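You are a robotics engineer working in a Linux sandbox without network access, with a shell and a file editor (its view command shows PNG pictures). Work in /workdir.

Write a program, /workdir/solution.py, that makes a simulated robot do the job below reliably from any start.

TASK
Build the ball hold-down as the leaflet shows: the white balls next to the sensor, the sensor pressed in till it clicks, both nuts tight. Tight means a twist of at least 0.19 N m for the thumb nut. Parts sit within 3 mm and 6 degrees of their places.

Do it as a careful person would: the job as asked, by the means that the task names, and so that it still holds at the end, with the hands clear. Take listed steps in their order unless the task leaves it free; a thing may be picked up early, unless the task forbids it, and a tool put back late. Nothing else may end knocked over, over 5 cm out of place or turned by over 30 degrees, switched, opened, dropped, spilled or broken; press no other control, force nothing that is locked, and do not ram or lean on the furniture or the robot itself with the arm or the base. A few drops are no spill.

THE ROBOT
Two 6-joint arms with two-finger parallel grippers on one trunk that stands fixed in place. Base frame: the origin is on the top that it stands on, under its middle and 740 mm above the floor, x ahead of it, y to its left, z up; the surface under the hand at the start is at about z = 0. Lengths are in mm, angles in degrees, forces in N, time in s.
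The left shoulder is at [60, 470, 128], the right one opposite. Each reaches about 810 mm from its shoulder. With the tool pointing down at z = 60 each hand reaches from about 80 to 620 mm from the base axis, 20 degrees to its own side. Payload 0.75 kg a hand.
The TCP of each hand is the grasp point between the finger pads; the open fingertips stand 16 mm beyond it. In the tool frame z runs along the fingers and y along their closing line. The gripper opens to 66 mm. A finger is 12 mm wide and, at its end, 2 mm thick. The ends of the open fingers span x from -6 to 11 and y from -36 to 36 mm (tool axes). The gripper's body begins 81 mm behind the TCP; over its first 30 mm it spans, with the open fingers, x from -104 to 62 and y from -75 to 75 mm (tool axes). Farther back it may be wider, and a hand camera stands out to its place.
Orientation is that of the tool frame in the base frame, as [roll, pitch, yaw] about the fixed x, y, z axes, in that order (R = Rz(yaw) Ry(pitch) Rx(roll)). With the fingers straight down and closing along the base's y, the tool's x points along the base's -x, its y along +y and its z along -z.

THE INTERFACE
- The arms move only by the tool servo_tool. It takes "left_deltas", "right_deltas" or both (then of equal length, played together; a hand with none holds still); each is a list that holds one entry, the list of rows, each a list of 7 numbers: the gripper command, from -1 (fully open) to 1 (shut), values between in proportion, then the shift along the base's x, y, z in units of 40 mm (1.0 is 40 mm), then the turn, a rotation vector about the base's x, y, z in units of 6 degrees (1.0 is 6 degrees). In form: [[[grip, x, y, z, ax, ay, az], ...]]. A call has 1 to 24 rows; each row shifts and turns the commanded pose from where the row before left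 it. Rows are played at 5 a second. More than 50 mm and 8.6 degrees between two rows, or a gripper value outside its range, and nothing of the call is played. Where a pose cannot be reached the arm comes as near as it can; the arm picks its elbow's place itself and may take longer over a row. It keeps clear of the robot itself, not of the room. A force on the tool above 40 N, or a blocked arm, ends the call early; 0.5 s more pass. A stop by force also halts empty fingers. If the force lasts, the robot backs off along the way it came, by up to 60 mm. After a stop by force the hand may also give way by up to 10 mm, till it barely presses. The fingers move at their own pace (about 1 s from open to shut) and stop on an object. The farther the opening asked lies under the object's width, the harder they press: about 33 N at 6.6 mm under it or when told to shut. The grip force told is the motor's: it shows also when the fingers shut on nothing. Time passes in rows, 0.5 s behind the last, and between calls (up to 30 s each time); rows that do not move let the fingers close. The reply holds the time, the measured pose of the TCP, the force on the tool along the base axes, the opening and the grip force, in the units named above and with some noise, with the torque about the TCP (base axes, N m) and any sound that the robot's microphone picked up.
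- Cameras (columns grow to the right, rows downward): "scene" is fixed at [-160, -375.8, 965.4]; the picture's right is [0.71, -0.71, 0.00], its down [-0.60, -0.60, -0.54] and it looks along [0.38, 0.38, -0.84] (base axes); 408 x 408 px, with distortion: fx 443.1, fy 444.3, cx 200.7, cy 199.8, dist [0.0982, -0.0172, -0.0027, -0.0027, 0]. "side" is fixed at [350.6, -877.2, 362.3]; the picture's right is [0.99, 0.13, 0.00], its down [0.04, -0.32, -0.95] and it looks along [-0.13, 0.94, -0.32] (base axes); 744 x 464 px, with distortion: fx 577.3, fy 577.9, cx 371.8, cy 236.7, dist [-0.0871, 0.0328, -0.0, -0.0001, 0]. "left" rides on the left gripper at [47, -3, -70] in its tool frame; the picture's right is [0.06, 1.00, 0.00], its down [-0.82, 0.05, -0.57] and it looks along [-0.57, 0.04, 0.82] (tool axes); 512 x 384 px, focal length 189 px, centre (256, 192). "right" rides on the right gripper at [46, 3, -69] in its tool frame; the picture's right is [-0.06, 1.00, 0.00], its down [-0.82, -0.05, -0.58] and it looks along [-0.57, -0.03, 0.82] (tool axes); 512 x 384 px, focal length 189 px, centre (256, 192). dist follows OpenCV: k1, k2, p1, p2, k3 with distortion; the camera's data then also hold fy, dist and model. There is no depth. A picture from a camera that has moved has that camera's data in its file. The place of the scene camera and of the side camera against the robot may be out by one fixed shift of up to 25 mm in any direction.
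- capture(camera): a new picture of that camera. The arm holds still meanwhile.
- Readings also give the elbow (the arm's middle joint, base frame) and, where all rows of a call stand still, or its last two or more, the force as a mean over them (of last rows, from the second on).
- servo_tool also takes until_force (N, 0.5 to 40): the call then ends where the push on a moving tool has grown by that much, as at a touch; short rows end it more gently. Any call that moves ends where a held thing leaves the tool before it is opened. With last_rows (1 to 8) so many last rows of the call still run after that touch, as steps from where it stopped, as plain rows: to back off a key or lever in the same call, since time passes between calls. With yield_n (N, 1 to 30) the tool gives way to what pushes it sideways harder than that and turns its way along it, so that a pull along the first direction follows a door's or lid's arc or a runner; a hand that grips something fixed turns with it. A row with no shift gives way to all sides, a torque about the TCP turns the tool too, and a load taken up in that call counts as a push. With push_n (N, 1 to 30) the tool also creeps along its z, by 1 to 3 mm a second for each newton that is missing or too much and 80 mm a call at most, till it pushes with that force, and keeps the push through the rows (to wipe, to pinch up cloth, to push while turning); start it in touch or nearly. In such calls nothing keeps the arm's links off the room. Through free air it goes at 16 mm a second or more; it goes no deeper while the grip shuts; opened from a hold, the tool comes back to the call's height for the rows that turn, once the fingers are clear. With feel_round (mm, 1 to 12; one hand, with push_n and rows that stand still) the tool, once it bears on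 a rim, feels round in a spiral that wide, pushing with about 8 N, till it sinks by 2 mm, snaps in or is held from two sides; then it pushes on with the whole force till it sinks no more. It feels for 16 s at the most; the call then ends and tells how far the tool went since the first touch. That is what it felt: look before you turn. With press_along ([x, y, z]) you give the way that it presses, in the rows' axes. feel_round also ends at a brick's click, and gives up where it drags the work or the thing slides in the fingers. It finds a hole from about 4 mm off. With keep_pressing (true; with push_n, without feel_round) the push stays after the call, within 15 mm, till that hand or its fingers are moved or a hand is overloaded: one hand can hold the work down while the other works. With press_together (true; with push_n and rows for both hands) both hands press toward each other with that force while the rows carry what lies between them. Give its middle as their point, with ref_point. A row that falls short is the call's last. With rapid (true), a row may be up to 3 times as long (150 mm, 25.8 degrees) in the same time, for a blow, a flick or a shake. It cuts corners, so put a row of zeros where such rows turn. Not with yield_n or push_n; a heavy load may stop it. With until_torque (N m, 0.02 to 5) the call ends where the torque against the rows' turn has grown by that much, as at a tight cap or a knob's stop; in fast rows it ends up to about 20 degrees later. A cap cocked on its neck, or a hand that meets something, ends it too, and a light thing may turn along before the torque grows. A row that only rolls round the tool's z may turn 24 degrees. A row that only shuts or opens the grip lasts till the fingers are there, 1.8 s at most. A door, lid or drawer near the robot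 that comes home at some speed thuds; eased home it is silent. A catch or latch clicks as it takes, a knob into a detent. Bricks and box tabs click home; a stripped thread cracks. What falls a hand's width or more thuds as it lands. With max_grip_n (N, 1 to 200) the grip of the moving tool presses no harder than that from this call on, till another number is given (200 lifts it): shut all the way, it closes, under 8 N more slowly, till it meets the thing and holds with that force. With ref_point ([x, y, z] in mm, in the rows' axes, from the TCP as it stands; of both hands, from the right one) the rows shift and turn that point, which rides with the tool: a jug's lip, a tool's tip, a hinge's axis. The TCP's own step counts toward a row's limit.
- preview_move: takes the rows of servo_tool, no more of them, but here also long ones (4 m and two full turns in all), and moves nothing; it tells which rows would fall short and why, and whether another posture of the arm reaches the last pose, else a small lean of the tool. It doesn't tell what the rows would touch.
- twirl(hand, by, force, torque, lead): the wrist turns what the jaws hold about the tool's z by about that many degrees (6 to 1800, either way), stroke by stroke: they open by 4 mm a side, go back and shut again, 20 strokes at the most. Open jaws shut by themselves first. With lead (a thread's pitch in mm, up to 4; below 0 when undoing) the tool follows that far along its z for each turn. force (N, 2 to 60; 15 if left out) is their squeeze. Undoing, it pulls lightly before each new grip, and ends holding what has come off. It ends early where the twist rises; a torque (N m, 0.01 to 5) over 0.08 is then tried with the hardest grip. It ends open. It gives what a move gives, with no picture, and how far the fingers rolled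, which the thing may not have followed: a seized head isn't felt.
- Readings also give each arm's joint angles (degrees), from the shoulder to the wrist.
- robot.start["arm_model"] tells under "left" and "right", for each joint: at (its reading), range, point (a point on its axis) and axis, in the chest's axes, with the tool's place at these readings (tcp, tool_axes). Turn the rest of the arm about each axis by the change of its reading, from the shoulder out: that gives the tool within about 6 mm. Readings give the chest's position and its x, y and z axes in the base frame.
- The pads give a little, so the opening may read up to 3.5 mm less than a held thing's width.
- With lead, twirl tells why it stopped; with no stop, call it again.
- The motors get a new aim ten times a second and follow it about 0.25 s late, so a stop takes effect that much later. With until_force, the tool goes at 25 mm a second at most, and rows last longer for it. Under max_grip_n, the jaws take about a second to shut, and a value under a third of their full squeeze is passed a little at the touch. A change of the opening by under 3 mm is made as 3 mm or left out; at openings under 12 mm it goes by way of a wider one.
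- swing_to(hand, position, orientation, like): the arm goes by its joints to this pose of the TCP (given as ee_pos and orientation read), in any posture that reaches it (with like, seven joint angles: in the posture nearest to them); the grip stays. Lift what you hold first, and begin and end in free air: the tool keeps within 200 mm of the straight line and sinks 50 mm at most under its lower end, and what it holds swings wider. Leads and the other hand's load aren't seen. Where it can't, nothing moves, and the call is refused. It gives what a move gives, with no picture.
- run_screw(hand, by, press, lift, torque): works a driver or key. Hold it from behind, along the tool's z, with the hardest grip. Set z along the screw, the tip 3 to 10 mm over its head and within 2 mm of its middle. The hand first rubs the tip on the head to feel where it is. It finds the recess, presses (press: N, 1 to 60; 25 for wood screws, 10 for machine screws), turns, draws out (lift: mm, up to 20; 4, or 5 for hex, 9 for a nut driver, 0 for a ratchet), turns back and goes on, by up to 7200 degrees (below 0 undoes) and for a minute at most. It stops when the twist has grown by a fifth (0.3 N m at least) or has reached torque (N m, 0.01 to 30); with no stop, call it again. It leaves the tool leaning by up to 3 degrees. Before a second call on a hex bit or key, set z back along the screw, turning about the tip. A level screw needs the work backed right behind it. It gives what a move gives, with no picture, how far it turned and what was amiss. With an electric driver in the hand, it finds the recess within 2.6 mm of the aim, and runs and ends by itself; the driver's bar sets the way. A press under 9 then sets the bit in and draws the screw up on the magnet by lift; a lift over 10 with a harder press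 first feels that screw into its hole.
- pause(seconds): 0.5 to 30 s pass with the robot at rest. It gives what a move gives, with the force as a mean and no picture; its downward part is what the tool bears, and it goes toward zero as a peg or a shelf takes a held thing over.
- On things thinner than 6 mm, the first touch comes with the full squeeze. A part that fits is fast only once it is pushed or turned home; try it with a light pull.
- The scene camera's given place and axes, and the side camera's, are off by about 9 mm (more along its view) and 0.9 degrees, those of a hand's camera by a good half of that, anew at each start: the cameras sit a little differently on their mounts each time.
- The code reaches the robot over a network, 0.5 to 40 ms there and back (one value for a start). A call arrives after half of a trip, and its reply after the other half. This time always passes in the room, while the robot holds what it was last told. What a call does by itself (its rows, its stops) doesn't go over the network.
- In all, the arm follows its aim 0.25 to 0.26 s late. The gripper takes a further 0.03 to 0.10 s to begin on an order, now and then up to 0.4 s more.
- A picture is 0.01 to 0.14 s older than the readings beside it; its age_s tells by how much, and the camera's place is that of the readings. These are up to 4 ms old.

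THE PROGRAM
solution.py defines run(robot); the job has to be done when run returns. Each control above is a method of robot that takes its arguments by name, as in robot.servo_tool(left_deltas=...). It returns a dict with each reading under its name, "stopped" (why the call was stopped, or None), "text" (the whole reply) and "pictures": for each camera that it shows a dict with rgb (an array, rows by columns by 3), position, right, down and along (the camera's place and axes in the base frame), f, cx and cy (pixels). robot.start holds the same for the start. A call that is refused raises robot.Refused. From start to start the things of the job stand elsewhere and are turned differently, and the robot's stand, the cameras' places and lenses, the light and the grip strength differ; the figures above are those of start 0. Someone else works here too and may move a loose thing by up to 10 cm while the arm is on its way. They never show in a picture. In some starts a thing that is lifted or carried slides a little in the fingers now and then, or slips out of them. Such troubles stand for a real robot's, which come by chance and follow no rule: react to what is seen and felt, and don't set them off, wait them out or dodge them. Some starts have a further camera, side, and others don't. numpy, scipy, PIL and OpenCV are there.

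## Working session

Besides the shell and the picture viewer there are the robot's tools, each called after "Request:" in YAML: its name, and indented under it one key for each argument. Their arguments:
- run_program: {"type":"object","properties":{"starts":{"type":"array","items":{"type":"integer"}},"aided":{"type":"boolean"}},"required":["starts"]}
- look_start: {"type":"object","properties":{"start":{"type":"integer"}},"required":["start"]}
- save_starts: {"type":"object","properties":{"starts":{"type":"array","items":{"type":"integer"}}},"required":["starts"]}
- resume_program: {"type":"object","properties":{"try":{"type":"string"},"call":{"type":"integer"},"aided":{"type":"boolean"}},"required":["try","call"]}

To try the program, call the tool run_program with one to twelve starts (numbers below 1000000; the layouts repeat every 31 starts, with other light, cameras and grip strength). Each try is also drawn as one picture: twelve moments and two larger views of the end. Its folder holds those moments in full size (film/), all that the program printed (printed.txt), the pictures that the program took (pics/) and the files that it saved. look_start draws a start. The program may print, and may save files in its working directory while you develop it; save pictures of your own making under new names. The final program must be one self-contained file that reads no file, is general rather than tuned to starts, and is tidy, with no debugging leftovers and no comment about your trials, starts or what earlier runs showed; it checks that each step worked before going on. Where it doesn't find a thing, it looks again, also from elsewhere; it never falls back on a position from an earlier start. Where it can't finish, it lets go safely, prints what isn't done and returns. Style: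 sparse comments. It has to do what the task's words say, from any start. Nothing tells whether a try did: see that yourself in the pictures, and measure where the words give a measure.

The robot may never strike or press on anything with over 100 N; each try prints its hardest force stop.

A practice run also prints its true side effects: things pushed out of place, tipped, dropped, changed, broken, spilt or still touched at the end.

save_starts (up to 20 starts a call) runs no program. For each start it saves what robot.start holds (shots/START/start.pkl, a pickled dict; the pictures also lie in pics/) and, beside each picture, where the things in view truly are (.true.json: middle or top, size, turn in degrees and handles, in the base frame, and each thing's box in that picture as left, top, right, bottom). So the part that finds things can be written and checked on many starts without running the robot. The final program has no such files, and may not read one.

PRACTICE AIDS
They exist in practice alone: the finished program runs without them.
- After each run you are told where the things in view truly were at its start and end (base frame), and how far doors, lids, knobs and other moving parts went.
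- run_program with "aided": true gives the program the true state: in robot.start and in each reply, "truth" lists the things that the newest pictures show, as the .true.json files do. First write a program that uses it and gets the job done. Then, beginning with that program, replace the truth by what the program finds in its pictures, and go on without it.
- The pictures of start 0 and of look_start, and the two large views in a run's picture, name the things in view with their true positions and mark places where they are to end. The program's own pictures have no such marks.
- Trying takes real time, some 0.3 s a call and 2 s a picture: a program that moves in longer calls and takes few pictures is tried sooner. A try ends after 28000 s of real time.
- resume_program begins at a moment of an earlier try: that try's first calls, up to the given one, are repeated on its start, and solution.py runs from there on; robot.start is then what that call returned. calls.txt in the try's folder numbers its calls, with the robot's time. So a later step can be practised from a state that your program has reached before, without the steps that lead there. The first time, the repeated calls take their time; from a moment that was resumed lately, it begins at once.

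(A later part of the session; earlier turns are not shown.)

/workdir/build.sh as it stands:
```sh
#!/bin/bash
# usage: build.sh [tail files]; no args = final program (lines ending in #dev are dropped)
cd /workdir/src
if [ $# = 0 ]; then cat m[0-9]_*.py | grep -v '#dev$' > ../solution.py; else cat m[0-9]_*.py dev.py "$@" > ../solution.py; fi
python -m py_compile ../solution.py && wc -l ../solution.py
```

```bash
cd /workdir; ./build.sh; grep -nE "#dev|\blog\(|\bmark\(|open\(|pickle" solution.py | head; wc -l solution.py; cat src/m8_job.py
```

```text
2190 ../solution.py
351:        tint = np.log(colours[:, 0] / colours[:, 2])
545:    return best_match(np.clip(np.log(light + .05), -.1, .35) * seen, X, plate_pattern, np.arange(0, 180, 4) * DEG)
786:        streaks, yellow = np.log(view.read(view.light, nose) + .1).std(), view.read(view.warm, nose) > .3
801:    return np.log(np.array(shades) + .05).std(0).mean() > .055
2190 solution.py

# ---------------------------------------------------------------- building the parts in

PLACES = {"cup": HOLES + 5 * UP, "steel": HOLES[:4] - 3 * UP, "white": HOLES[4:] - 3 * UP,
          "sensor": [SOCKET + 10 * UP], "cover": [29 * UP], "nut": STUDS + 32 * UP}
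BALL_DROP = 20.
STUD_MOUTH = 36.5


class Fitter(Hands):
    """Takes the held part from above its place into it."""
    sensor_clicked = False

    def take_aim(self, plan, R, height):
        """Looks at the carrier and the held part from just above the goal. Gives the carrier as seen."""
        for lift in (height, height + 45):
            plan.arm.reach(self.room.carrier.world(plan.goal.place) - R @ self.held.p + lift * UP, R, 4.)
            view = plan.arm.capture()
            self.check_hold()
            carrier = self.room.follow_carrier(view, self.held)
            if carrier:
                if self.held.kind not in BALLS:
                    self.inspect_hold(view)
                return carrier
        raise Trouble("the carrier is not where it was")

    def tip_in(self, arm, R, foot, mouth, depth, angle):
        """Tips the held part so that one edge of its foot dips into a hole, slides it to the wall and rights it."""
        high = np.cross(R[:, 1], UP)
        high *= np.sign(high @ (mouth - arm.shoulder))
        tipped = exp_rot(np.cross(high, UP) * angle) @ R
        start = mouth + 2.5 * high
        arm.reach(start + 6 * UP - tipped @ foot, tipped, 2.5)
        arm.aim(foot, start, 1.)
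        path = [arm.meant]
        for p, axes, pace in ((start - 3 * UP, tipped, 3.), (mouth - 2.5 * high - 6 * UP, tipped, 3.),
                              (mouth - 9 * UP, R, 4.), (mouth - (depth + 2) * UP, R, 4.)):
            path += list(arm.paced(arm.straight(path[-1], p - axes @ foot, axes), pace))
        arm.follow(path[1:], touching=True)
        log("in", arm.point(foot) - mouth)  #dev
        return (mouth - arm.point(foot))[2] > .5 * depth

    def work_down(self, arm, R, foot, mouth, depth, circles=0):
        """Lowers the held part from the mouth by about depth. Where it is held up, it circles under a light push."""
        arm.reach(mouth + 3.5 * UP - R @ foot, R, 1.5)
        arm.aim(foot, mouth, .6)
        sunk, stalls = (mouth - arm.point(foot))[2], 0
        p, R = arm.fk(arm.meant)
        mouth_meant = p + R @ foot + sunk * UP
        trail = [arm.point(foot) - mouth]  #dev
        while sunk < depth - 2.5 and stalls < circles + 2:
            level = mouth_meant - min(max(sunk, -1) + (7 if stalls == 1 else 5), depth + 4) * UP
            path = list(arm.paced(arm.straight(arm.meant, level - R @ foot, R), 3.))
            for a in np.arange(1, 17) * np.pi / 8 if stalls > 1 else []:
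                radius = 1.6 * stalls * min(1, a, 6.4 - a)
                turned = turn(2, .4 * DEG * radius * np.sin(2 * a)) @ R
                path.append(arm.ik(level + radius * turn(2, a)[:, 0] - turned @ foot, turned))
            arm.follow(path, touching=True)
            self.check_hold()
            before, sunk = max(sunk, -1), (mouth - arm.point(foot))[2]
            stalls = stalls + 1 if sunk < before + 1.5 else 0
            trail.append(arm.point(foot) - mouth)  #dev
        log("down", self.held.kind, *np.array(trail) @ R * [1, 1, -1])  #dev
        return sunk >= depth - 4.5

    def fit_cup(self, plan, R):
        for angle in np.array([8, 10, 13]) * DEG:
            mouth = self.take_aim(plan, R, 26.).world(at(plan.goal.place, 0))
            if self.tip_in(plan.arm, self.righted(R), self.held.world([0, 0, -17]), mouth, 12., angle):
                return self.let_go()
        raise Trouble("the cup does not go in")

    def fit_ball(self, plan, R):
        """Lowers the ball into the cup's mouth and lets it slip. Slanted fingers stay higher, clear of the bore."""
        arm, height = plan.arm, BALL_DROP + 6 * norm(R[:2, 2])
        over = self.take_aim(plan, R, height + 18).world(plan.goal.place + height * UP)
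        arm.reach(over + 4 * UP - R @ self.held.p, R, 2.)
        arm.aim(self.held.p, over, 1.)
        p, R = arm.fk(arm.meant)
        arm.line(p + (over - arm.point(self.held.p) - 2 * UP)[2] * UP, R, 3., touching=True)
        self.check_hold()
        log("drop", arm.point(self.held.p) - over)  #dev
        arm.grip(plan.span + 4)
        if arm.width < plan.span + 1.5:
            arm.grip(0.)
            self.lift(arm, 5.)
            arm.grip(plan.span + 4)
        self.held = None
        self.lift(arm, HOVER)

    def fit_sensor(self, plan, R):
        arm = plan.arm
        arm.clicked = False
        for _ in range(5):
            mouth = self.take_aim(plan, R, 28.).world(SOCKET)
            if self.work_down(arm, self.righted(R), self.held.world([0, 0, -28]), mouth, 14., 2):
                for push in (15, 22):
                    if not arm.clicked:
                        arm.press(push)
                        log("pressed", push, arm.point(self.held.world([0, 0, -28])) - mouth, arm.clicked)  #dev
                self.sensor_clicked = arm.clicked
                return self.let_go(7., plan.goal.hover)
        raise Trouble("the sensor does not go in")

    def click_sensor_home(self):
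        """Presses on the sensor's top with shut fingers, unless it has clicked already."""
        tips = seat_for("sensor", 0.) + TIPS_BELOW["sensor"] * UP
        for push in (20, 26, 30):
            if self.sensor_clicked:
                break
            top = self.room.carrier.world(SOCKET + 20 * UP)
            stances = {arm: self.stance(arm, top + 4 * UP, fan(YAWS, 0.), tips, 0., ("fitted",), 30.)
                       for arm in self.arms}
            arm = min(self.arms, key=lambda arm: stances[arm][0])
            cost, R = stances[arm]
            if not np.isfinite(cost):
                break
            arm.opening, arm.clicked = OPEN, False
            carrier = self.room.follow_carrier(self.look_from(arm, arm.ik(top + 30 * UP - R @ tips, R)))
            top = carrier.world(SOCKET + 20 * UP) if carrier else top
            arm.grip(4.)
            arm.reach(top + 8 * UP - R @ tips, R)
            arm.aim(tips, top)
            arm.line(top - R @ tips, R, 4., touching=True)
            arm.press(push)
            log("pushed", push, arm.point(tips) - top, arm.clicked)  #dev
            self.sensor_clicked = arm.clicked
            self.lift(arm, HOVER)
        print("the sensor clicked home" if self.sensor_clicked else "not done: the sensor was not heard to click")

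    def fit_cover(self, plan, R):
        for _ in range(5):
            carrier = self.take_aim(plan, R, 32.)
            yaw = Frame(carrier.p, carrier.yaw).facing(Thing("cover", None, R @ self.held.R).yaw).yaw
            R = turn(2, yaw) @ self.held.R.T
            if self.work_down(plan.arm, R, self.held.world([0, 0, -15]), carrier.world(STUD_MOUTH * UP), 20.5, 2):
                return self.let_go(12., plan.goal.hover)
        raise Trouble("the cover does not go onto the studs")

    def fit_nut(self, plan, R):
        for probe in ((0, 0), (0, 0), (1.3, 0), (-1.3, 0), (0, 1.3), (0, -1.3)):
            mouth = self.take_aim(plan, R, 18.).world(at(plan.goal.place, STUD_MOUTH)) + R @ at(probe, 0)
            if self.work_down(plan.arm, self.righted(R), self.held.world([0, 0, -7]), mouth, 10.5):
                return self.let_go(12., plan.goal.hover)
        raise Trouble("the nut does not go onto the stud")


# ---------------------------------------------------------------- the nuts

ON_AXIS, ON_PADS = np.array([0., 0., 13.]), np.array([2.5, 0., 12.5])
NUT_OPENING = 36.
SEATED_NUT, LOOSE_NUT = PLATE_TOP + 26, PLATE_TOP + 32.5
ROLL_FRICTION = .04
FREE, SNUG, TIGHT, SURELY_TIGHT, AMPLY_TIGHT = .075, .09, .195, .22, .26


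class Screwer(Fitter):
    """Turns a nut down stroke by stroke with the wrist. Twists are in N m."""

    def above(self, arm, p, roll):
        return np.r_[arm.ik(p + ON_AXIS, attitude(0.))[:5], roll]

    def sweep(self, arm, p):
        """The first and the last roll of the longest stroke that this arm has room for round a nut at p."""
        rolls = np.arange(-150, 151, 10) * DEG
        poses = np.array([self.above(arm, p, roll) for roll in rolls])
        clear = self.room.clearance(arm, poses, gripper_cloud(NUT_OPENING), ("plate", "studs", "fitted")) > 5
        clear &= arm.allowed(poses) & arm.allowed(self.above(arm, p + 24 * UP, 0.))
        runs = [run for run in np.split(rolls, np.flatnonzero(np.diff(clear)) + 1) if clear[rolls == run[0]]]
        run = max(runs, key=len, default=[0.])
        return run[0], run[-1]

    def grasp_nut(self, arm, nut, seat):
        """Centres the open fingers on a nut on its stud and shuts them. Keeps the nut's place up to date."""
        for _ in range(3):
            view = arm.capture()
            self.room.follow_carrier(view)
            seen, fit = fit_standing(view, nut, (12, 8, 5, 3, 2, 1.5), 2.5)
            if fit.support < .45:
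                raise Trouble("the nut is not seen on its stud")
            nut.p = view.ground(view.project(seen.p), np.clip(.6 * nut.p[2] + .4 * seen.p[2], SEATED_NUT, LOOSE_NUT))
            R = arm.fk(self.above(arm, nut.p, arm.meant[5]))[1]
            error = arm.point(seat) - nut.p
            if norm(error[:2]) > 3 or abs(error[2]) > 1.7 or arm.pose()[1][2, 2] > -np.cos(1.6 * DEG):
                arm.reach(nut.p - R @ seat, R, 1.7, 12.)
            if norm(error) < 8 and abs(arm.point(seat) - nut.p)[2] < 3:
                break
        arm.aim(seat, nut.p)
        arm.grip(0.)
        if not arm.holds(WIDTH["nut"]):
            raise Trouble("the fingers miss the nut")

    def run_down(self, arm, last):
        """Turns the nut until the stroke ends. Tells whether it went freely all the way."""
        start, width, eased = arm.pose()[0], arm.width, arm.meant[5] + 6 * DEG
        for roll in np.linspace(eased, last, 2 + int((last - eased) / (76 * DEG))):
            free = arm.roll(roll, 8., holding=True, **({} if roll == eased else {"until_torque": .07}))
            slipping = width - arm.width > 1 or norm(arm.pose()[0] - start) > 5.5
            if not free or slipping or arm.twist > FREE + ROLL_FRICTION:
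                return False
        return True

    def draw_up(self, arm):
        """Turns the nut on in small steps, until the fingers slip over a ridge. Gives the twist that it took."""
        twists, best, start = [0.], 0., arm.pose()[0]
        while len(twists) < (13 if best > SNUG else 6) and norm(arm.pose()[0] - start) < 4 and arm.holds(WIDTH["nut"]):
            arm.roll(arm.meant[5] + 3 * DEG, holding=True)
            twists.append(arm.twist - ROLL_FRICTION)
            best = max(best, np.mean(twists[-2:]))
            if best > SURELY_TIGHT and np.mean(twists[-2:]) < best - .07:
                break
        log("twists", *("%.2f" % t for t in twists[1:]), "best %.3f" % best, truths("nut"))  #dev
        return best

    def make_tight(self, arm, nut, roll):
        """Draws the nut up with fresh grips. Gives the greatest twist that it took."""
        best = 0.
        for count in range(6):
            arm.roll(roll + 7 * count * DEG)
            self.grasp_nut(arm, nut, ON_PADS)
            best = max(best, self.draw_up(arm))
            arm.grip(NUT_OPENING)
            if best < SNUG or best > AMPLY_TIGHT or (best > SURELY_TIGHT and count >= 2):
                break
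        return best

    def screw_down(self, part, tried):
        """Gives the twist that the nut took in the end. tried is the arm that has made it snug before, if any."""
        nut = part.placed(self.room.carrier)
        sweeps = {arm: self.sweep(arm, at(nut.p, SEATED_NUT)) for arm in self.arms}
        arm = max((arm for arm in self.arms if np.ptp(sweeps[arm]) > 75 * DEG), default=None,
                  key=lambda arm: (arm is not tried, np.ptp(sweeps[arm]) - norm(nut.p - arm.shoulder) / 300))
        if not arm:
            raise Trouble("there is no room to turn the nut")
        (first, last), arm.opening = sweeps[arm], NUT_OPENING
        self.travel(arm, self.above(arm, nut.p + 24 * UP, first))
        nut = part.placed(self.room.carrier) if self.room.follow_carrier(arm.capture()) else nut
        for _ in range(4 + int(20 * np.pi / (last - first))):
            self.grasp_nut(arm, nut, ON_AXIS)
            free = not tried and self.run_down(arm, last)
            log("stroke", arm.name, "%.0f..%.0f z %.1f" % (first / DEG, arm.q[5] / DEG, nut.p[2]), arm.point(ON_AXIS) - nut.p, "T %.2f" % arm.twist, arm.width, truths("carrier"))  #dev
            nut.p[2] -= (arm.q[5] - first) / (2 * np.pi)
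            part.p[2] = nut.p[2] - PLATE_TOP
            arm.grip(NUT_OPENING)
            twist = 0. if free else self.make_tight(arm, nut, np.clip(arm.meant[5] - 30 * DEG, first, last - 72 * DEG))
            if twist > SNUG:
                self.lift(arm, HOVER)
                if nut.p[2] > SEATED_NUT + 3.5:
                    raise Trouble("the nut sticks above its seat")
                return twist
            tried = None
            arm.roll(first)
        raise Trouble("the nut does not come down to its seat")


# ---------------------------------------------------------------- the job

class Job(Screwer):
    def vacant(self, kind):
        taken = [thing.p for thing in self.room.fitted if thing.kind == kind]
        return [place for place in PLACES[kind] if all(norm((p - place)[:2]) > 1 for p in taken)]

    def lacking(self, kind):
        return sum(thing.kind == kind for thing in self.room.things) < len(self.vacant(kind))

    def confirm(self, view, kind, place):
        """Counts a part as built in if the picture shows it in its place."""
        part = Thing(kind, np.array(place), np.eye(3))
        self.room.fitted.append(part)
        carrier = self.room.follow_carrier(view)
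        seen = carrier and sits_there(view, Thing(kind, carrier.world(place), carrier.R))
        if not (seen or (kind == "sensor" and self.sensor_clicked)):
            self.room.fitted.remove(part)
        return part in self.room.fitted

    def take_stock(self, kind, near, roll):
        """Finds the carrier and the parts of this kind again, beginning near a point."""
        views = [self.overlook(at(near, 0), 240., roll)]
        self.room.update(views[0])
        views.append(self.find_carrier_again())
        for place in self.vacant(kind):
            self.confirm(views[1], kind, place)
        self.room.update(views[1])
        self.clear_doubts(kind)
        spots = sorted(SEARCH_SPOTS, key=lambda spot: norm(spot - near))
        while self.lacking(kind) and spots:
            if not views:
                views.append(self.overlook(spots.pop(0), 240., roll))
                self.room.update(views[0])
            view = views.pop()
            if kind in DRUMS and self.lacking(kind):
                self.room.suspect(view, kind)
                self.clear_doubts(kind)

    def goals(self, kind):
        wishes = {"cup": dict(ignore=("plate",), tilts=(0, 10, 20, -12)),
                  "sensor": dict(ignore=("plate",), hover=33., tilts=(0, 10, 20, -12)),
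                  "cover": dict(ignore=("plate", "fitted"), hover=35., yaws=self.room.carrier.yaw + BOTH_WAYS),
                  "nut": dict(ignore=("plate", "studs"), hover=24., tilts=(0, 10, 20, -12, -22)),
                  **dict.fromkeys(BALLS, dict(ignore=("plate", "fitted")))}[kind]
        rise = BALL_DROP * UP * (kind in BALLS)
        return [Goal(self.room.carrier.world(place + rise), place=place, **wishes) for place in self.vacant(kind)]

    def fill(self, kind):
        """Builds in all parts of a kind."""
        install = {"cup": self.fit_cup, "sensor": self.fit_sensor, "cover": self.fit_cover,
                   "nut": self.fit_nut}.get(kind, self.fit_ball)
        upset, rolls = self.lacking(kind), [0., 1.3, -1.3]
        for _ in range(len(PLACES[kind]) + 10):
            try:
                if upset:
                    near = self.busy.pose()[0]
                    self.empty_hand()
                    self.take_stock(kind, near, rolls[0])
                if self.vacant(kind):
                    plan = self.fetch(kind, self.goals(kind))
                    mark("fetched", kind=kind, arm=plan.arm.name, place=plan.goal.place, state=dump_state(self))  #dev
                    install(plan, self.carry(plan))
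                    if not self.confirm(plan.arm.capture(), kind, plan.goal.place):
                        raise Trouble("the %s is not seen in its place" % NAMES[kind])
                if not self.vacant(kind):
                    return
                upset = False
            except Trouble as trouble:
                print(trouble)
                log("TROUBLE", trouble, self.busy.name, self.busy.pose()[0], self.busy.width, self.busy.reply["stopped"])  #dev
                mark("trouble", text=str(trouble), state=dump_state(self))  #dev
                upset, rolls = True, rolls[isinstance(trouble, DeadEnd):]
                if not rolls:
                    break
        raise Trouble("gave up on the %s" % NAMES[kind])

    def tighten(self, nut):
        """Where one hand leaves little margin over the twist that is asked, the other has a go too."""
        twist, tried = 0., None
        for _ in range(4):
            try:
                twist = max(twist, self.screw_down(nut, tried))
                if twist > (TIGHT if tried else SURELY_TIGHT):
                    break
                tried = self.busy
            except Trouble as trouble:
                print(trouble)
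                log("TROUBLE", trouble, self.busy.name, self.busy.pose()[0], self.busy.width, self.busy.reply["stopped"])  #dev
                self.busy.grip(NUT_OPENING)
                self.lift(self.busy, HOVER)
                self.find_carrier_again()
        print("a nut took a twist of %.2f N m" % twist)
        return twist > TIGHT

    def tighten_nuts(self):
        if not all([self.tighten(thing) for thing in self.room.fitted[::-1] if thing.kind == "nut"]):
            raise Trouble("a nut did not take the full twist")

    def steps(self):
        return [("finding the carrier", self.set_up),
                ("the cups", partial(self.fill, "cup")),
                ("the steel balls", partial(self.fill, "steel")),
                ("the white balls", partial(self.fill, "white")),
                ("the sensor", partial(self.fill, "sensor")),
                ("pressing the sensor home", self.click_sensor_home),
                ("the cover", partial(self.fill, "cover")),
                ("the nuts", partial(self.fill, "nut")),
                ("tightening the nuts", self.tighten_nuts)]

    def stand_clear(self):
        self.empty_hand()
        for arm in sorted(self.arms, key=lambda arm: arm is not self.busy):
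            self.travel(arm, self.home(arm))


def run(robot):
    job = Job(robot)
    steps = job.steps()
    try:
        while steps:
            steps[0][1]()
            mark("state", kind=steps[0][0], state=dump_state(job))  #dev
            log(steps[0][0], truths("carrier"))  #dev
            steps.pop(0)
    except Exception as trouble:
        print(trouble)
        _tb.print_exc() if not isinstance(trouble, Trouble) else None  #dev
    try:
        job.stand_clear()
    except Exception as trouble:
        print("not done: standing clear,", trouble)
    print("not done: " + ", ".join(name for name, _ in steps) if steps else "all steps gone through")
```

```bash
cd /workdir; cat src/m1_arm.py
```

```text
"""Builds the ball hold-down: cups, steel balls, white balls, sensor, cover, nuts.

Lengths are in mm and angles in radians. Both arms are first calibrated on the
carrier; after that, every pose is a true pose in the base frame.
"""
from dataclasses import dataclass, replace
from functools import lru_cache, partial
from itertools import product

import cv2
import numpy as np
from scipy.ndimage import map_coordinates
from scipy.optimize import least_squares
from scipy.spatial.transform import Rotation

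DEG = np.pi / 180
UP = np.array([0., 0., 1.])


class Trouble(Exception):
    """A step did not work out."""


class DeadEnd(Trouble):
    """Nothing could even be tried."""


# ---------------------------------------------------------------- geometry

def turn(axis, angle):
    angle = np.asarray(angle, float)
    i, j = (axis + 1) % 3, (axis + 2) % 3
    R = np.zeros(angle.shape + (3, 3))
    R[..., axis, axis] = 1
    R[..., i, i] = R[..., j, j] = np.cos(angle)
    R[..., j, i] = np.sin(angle)
    R[..., i, j] = -R[..., j, i]
    return R


def exp_rot(w):
    return cv2.Rodrigues(np.asarray(w, float))[0]


def log_rot(R):
    return Rotation.from_matrix(R).as_rotvec()


def flip(R):
    return np.swapaxes(R, -1, -2)


def wrap(angle):
    return (angle + np.pi) % (2 * np.pi) - np.pi


def norm(v):
    return np.linalg.norm(v, axis=-1)


def at(xy, z):
    return np.array([xy[0], xy[1], z], float)


def ring(radius, z=0., count=24):
    a = np.arange(count) * 2 * np.pi / count
    return np.c_[radius * np.cos(a), radius * np.sin(a), np.full(count, float(z))]


def lattice(*axes):
    return np.stack(np.meshgrid(*axes, indexing="ij"), -1).reshape(-1, len(axes)).astype(float)


def attitude(yaw, tilt=0., side=0.):
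    """Fingers down, the camera looking along yaw; tilt swings the fingers that way."""
    return turn(2, yaw) @ turn(0, side) @ turn(1, -np.asarray(tilt)) @ np.diag([-1., 1., -1.])


# ---------------------------------------------------------------- arms

FINGERTIP = 16.
OPEN = 66.
FRICTION = np.array([[.27, .19, .52, .13, .1, .33], [0, .48, 0, 0, 0, 0]]) * DEG
SAG = np.array([[0, .2, .7, 0, -.35, 0], [0, .9, 0, 0, 0, 0]]) * DEG
TOOL_IN_WRIST = np.array([[0., 0., 1.], [0., 1., 0.], [-1., 0., 0.]])


class Arm:
    """One arm. q holds the true joint angles (readings plus offsets), command those that the motors
    were given, and meant those that the command stands for, once sag and slack are taken off."""
    lost = clicked = False

    def __init__(self, robot, name):
        self.robot, self.name = robot, name
        model = robot.start["arm_model"][name]
        points = np.array(model["point"], float)
        self.side = np.sign(points[1, 1])
        self.shoulder = points[1] + robot.start["chest position"]
        self.upper = norm(points[3] - points[1])
        self.fore = norm(points[5] - points[3])
        self.hand = norm(np.array(model["tcp"]) - points[5])
        self.crank = np.arccos((points[3, 2] - points[1, 2]) / self.upper) - model["at"][1] * DEG
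        self.limits = np.delete(model["range"], 2, 0) * DEG + [4 * DEG, -4 * DEG]
        self.limits[2] = self.crank + 13 * DEG, 148.5 * DEG
        self.offset = np.zeros(6)
        self.slack = np.zeros(6)
        self.opening = OPEN
        self.mishaps, self.tints = [], []
        self.note(robot.start)
        self.meant = self.q
        square = Rotation.from_euler("xyz", np.round(robot.start[name + "_orientation"], -1), degrees=True)
        self.command = self.ik(self.fk(self.q - self.by_load(SAG, self.q))[0], square.as_matrix())

        picture = robot.start["pictures"][name]
        p, R = self.pose()
        self.drawn_mount = np.array([47.3, -2.83 * self.side, -70.]), R.T @ camera_axes(picture)
        self.camera_bias = picture["position"] - p - R @ self.drawn_mount[0]
        self.mount = self.drawn_mount

    def fk(self, q):
        q = np.moveaxis(np.asarray(q, float), -1, 0)
        waist = turn(2, q[0])
        upper = waist @ turn(1, q[1] + self.crank)
        fore = waist @ turn(1, q[1] + q[2] - np.pi / 2)
        hand = fore @ turn(0, q[3]) @ turn(1, q[4]) @ turn(0, q[5])
        p = self.shoulder + self.upper * upper[..., 2] + self.fore * fore[..., 0] + self.hand * hand[..., 0]
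        return p, hand @ TOOL_IN_WRIST

    def ik(self, p, R):
        w = p - self.hand * R[..., 2] - self.shoulder
        waist = np.arctan2(w[..., 1], w[..., 0])
        cosine = (norm(w) ** 2 - self.upper ** 2 - self.fore ** 2) / (2 * self.upper * self.fore)
        bend = np.arccos(np.clip(cosine, -1, 1))
        lean = np.arctan2(norm(w[..., :2]), w[..., 2]) - np.arctan2(
            self.fore * np.sin(bend), self.upper + self.fore * np.cos(bend))
        M = flip(turn(2, waist) @ turn(1, lean + bend - np.pi / 2)) @ R @ TOOL_IN_WRIST.T
        return np.stack([waist, lean - self.crank, bend + self.crank, np.arctan2(M[..., 1, 0], -M[..., 2, 0]),
                         np.arccos(np.clip(M[..., 0, 0], -1, 1)), np.arctan2(M[..., 0, 1], M[..., 0, 2])], -1)

    def allowed(self, q):
        reading = q - self.offset
        inside = ((reading > self.limits[:, 0]) & (reading < self.limits[:, 1])).all(-1)
        return inside & (q[..., 2] > self.crank + 8 * DEG) & (abs(q[..., 3]) < 80 * DEG) & (q[..., 4] > 15 * DEG)

    def pose(self):
        return self.fk(self.q)

    def bearing(self, p):
        return np.arctan2(p[1] - self.shoulder[1], p[0] - self.shoulder[0])

    def near_base(self, p):
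        return norm((p - self.shoulder)[:2]) < 190

    def way_up(self, p, R):
        """Straight up; close to the arm's own base, back along the fingers."""
        return R[..., 2] / R[..., 2:, 2] if self.near_base(p) else UP + 0 * R[..., 2]

    def meets_itself(self, poses):
        """Asks the robot whether it would meet its own body at these joint angles."""
        p, R = self.fk(poses)
        if not self.near_base(p[-1]):
            return False
        out = turn(2, poses[-1][0])[:, 0]
        aims = self.ik(np.vstack([p[0] + 90 * out + 30 * UP, p - 2 * out]), R[np.r_[0, :len(R)]])
        aims = aims - self.offset - self.by_load(SAG, aims)
        rows = self.rows(np.vstack([np.linspace(self.command, aims[0], 5), aims[1:]]))
        return "fall short" in self.robot.preview_move(**{self.name + "_deltas": [rows]})["text"]

    def note(self, reply):
        self.reply = reply
        R = Rotation.from_euler("xyz", reply[self.name + "_orientation"], degrees=True).as_matrix()
        self.q = self.ik(np.array(reply[self.name + "_ee_pos"], float), R) + self.offset
        self.width = reply[self.name + "_gripper_width"]
        self.force = np.array(reply[self.name + "_wrist_force"], float)  #dev
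        self.clicked |= any(word in str(reply.get("heard")) for word in ("snap", "click"))
        self.twist = -np.array(reply[self.name + "_ft_torque"], float) @ R[:, 2]

    def recalibrate(self, x):
        self.q, self.meant = self.q - self.offset + x[:6], self.meant - self.offset + x[:6]
        self.offset = x[:6].copy()
        self.mount = self.drawn_mount[0] + x[6:9], self.drawn_mount[1] @ exp_rot(x[9:12])

    def by_load(self, table, q):
        load = np.sin(q[..., 1] + self.crank) + .6 * np.sin(q[..., 1] + q[..., 2])
        return table[0] + table[1] * load[..., None]

    def rows(self, aims):
        p, R = self.fk(aims)
        steps = np.c_[np.diff(p, axis=0) / 40, log_rot(R[1:] @ flip(R[:-1])) / (6 * DEG)]
        return np.c_[np.full(len(steps), 1 - 2 * self.opening / OPEN), steps].tolist()

    def send(self, aims, **options):
        """Plays the steps between the given commanded joint angles. Tells whether they all ran."""
        aims = np.array(aims) - self.by_load(SAG, np.array(aims))
        aims += self.command - aims[0]
        rows = self.rows(aims)
        for i in range(0, len(rows), 24):
            self.note(self.robot.servo_tool(**{self.name + "_deltas": [rows[i:i + 24]]}, **options))
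            if self.reply["stopped"] or "out of reach" in self.reply["text"]:
                self.rebase()
                return False
        self.command = aims[-1]
        return True

    def rebase(self):
        """After a stop the motors hold the pose that they have; the next free move tells their command."""
        self.meant, self.slack, self.lost = self.q, np.zeros(6), True
        self.command = self.q - self.offset - self.by_load(SAG, self.q)

    def follow(self, path, touching=False, **options):
        """Runs through joint angles, leading each joint by the play that its friction gives it.

        In free air, the next move makes up for most of what this one falls short by.
        """
        resting = (abs(np.array(path) - self.meant) <= .03 * DEG).all(0)
        aims, last, slack = [self.meant + self.slack], self.meant, np.where(resting, 0, self.slack)
        for q, band in zip(path, self.by_load(FRICTION, np.array(path))):
            moving = abs(q - last) > .03 * DEG
            slack = np.where(moving, np.sign(q - last) * band, slack)
            last = np.where(moving, q, last)
            aims.append(last + slack)
        if not self.send(aims + aims[-1:], **options):
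            return False
        self.slack = slack
        self.meant = last if touching else self.q - np.clip(.4 * (self.q - last), -.3 * DEG, .3 * DEG)
        if self.lost and not touching and len(path) > 5:
            self.command, self.lost = self.q - self.offset - self.by_load(SAG, self.q) + slack, False
        return True

    def paced(self, path, pace=36.):
        """Spaces a dense path into rows that start and end gently."""
        p, R = self.fk(path)
        shifts, turns = norm(np.diff(p, axis=0)), norm(log_rot(R[1:] @ flip(R[:-1])))
        cost = np.maximum(shifts / pace, turns / (min(6.5, pace / 2) * DEG))
        length = np.r_[0, np.cumsum(cost + 1e-9)]
        count = int(np.ceil(length[-1] + (1 if length[-1] > .5 else 0)))
        speed = np.minimum(1, np.minimum(np.arange(count) + 1, count - np.arange(count)) / 2)
        marks = np.cumsum(speed) / speed.sum() * length[-1]
        return np.array([np.interp(marks, length, path[:, j]) for j in range(6)]).T

    def straight(self, start, p, R=None):
        p0, R0 = self.fk(start)
        w = np.zeros(3) if R is None else log_rot(R @ R0.T)
        t = np.linspace(0, 1, 16)[:, None]
        path = self.ik(p0 + t * (p - p0), Rotation.from_rotvec(t * w).as_matrix() @ R0)
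        path[:, 5] = np.unwrap(path[:, 5])
        return path

    def line(self, p, R=None, pace=25., **options):
        return self.follow(self.paced(self.straight(self.meant, p, R), pace), **options)

    def point(self, local):
        p, R = self.pose()
        return p + R @ local

    def reach(self, p, R, tolerance=2., pace=25.):
        """Goes straight to a pose and corrects what the joints fall short by. Tells whether it got near."""
        free = self.line(p, R, pace)
        for attempt in range(6):
            here = self.pose()[0]
            if not free or norm(here - p) < tolerance + .4 * attempt:
                break
            free = self.follow([self.ik(p, R)]) and (norm(here - p) < 5 or norm(self.pose()[0] - here) > 1)
        return free and norm(self.pose()[0] - p) < tolerance + 3

    def swung(self, q, local, target):
        """The joint angles with which the wrist alone brings a point of the tool over the target."""
        p, R = self.fk(q + np.vstack([np.zeros(6), np.eye(6)[3:5] * 1e-3]))
        spots = (p + R @ local)[:, :2]
        return q + np.r_[0, 0, 0, np.linalg.solve((spots[1:] - spots[0]).T * 1e3, target[:2] - spots[0]), 0]

    def aim(self, local, target, tolerance=.7):
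        for _ in range(5):
            if norm((self.point(local) - target)[:2]) < tolerance:
                break
            self.follow([np.r_[self.meant[:3], self.swung(self.q, local, target)[3:5], self.meant[5]]])

    def grip(self, opening, **options):
        self.opening = opening
        self.send([self.q] * 2, **options)

    def holds(self, span):
        return abs(self.width - span + 1.5) < 4

    def roll(self, angle, pace=22., holding=False, **options):
        """Turns the last joint alone. Tells whether it got there."""
        count = int(np.ceil(abs(angle - self.meant[5]) / (pace * DEG) + 1e-6))
        aims = [np.r_[self.meant[:5], roll] for roll in np.linspace(self.meant[5], angle, count + 1)]
        if not self.send([self.meant + self.slack] + aims, **options):
            return False
        self.meant, self.slack = aims[-1] if holding else np.r_[self.q[:5], angle], np.zeros(6)
        return True

    def press(self, push):
        still = [[1 - 2 * self.opening / OPEN] + [0.] * 6] * 6
        self.note(self.robot.servo_tool(**{self.name + "_deltas": [still]}, push_n=push, press_along=[0, 0, -1]))
        self.rebase()

    def view_of(self, picture):
        R = camera_axes(picture) @ self.drawn_mount[1].T
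        reading = self.ik(picture["position"] - self.camera_bias - R @ self.drawn_mount[0], R)
        return View(picture, self, reading)

    def capture(self):
        return self.view_of(self.robot.capture(camera=self.name)["pictures"][self.name])


def camera_axes(picture):
    return Rotation.from_matrix(np.array([picture["right"], picture["down"], picture["along"]]).T).as_matrix()
```

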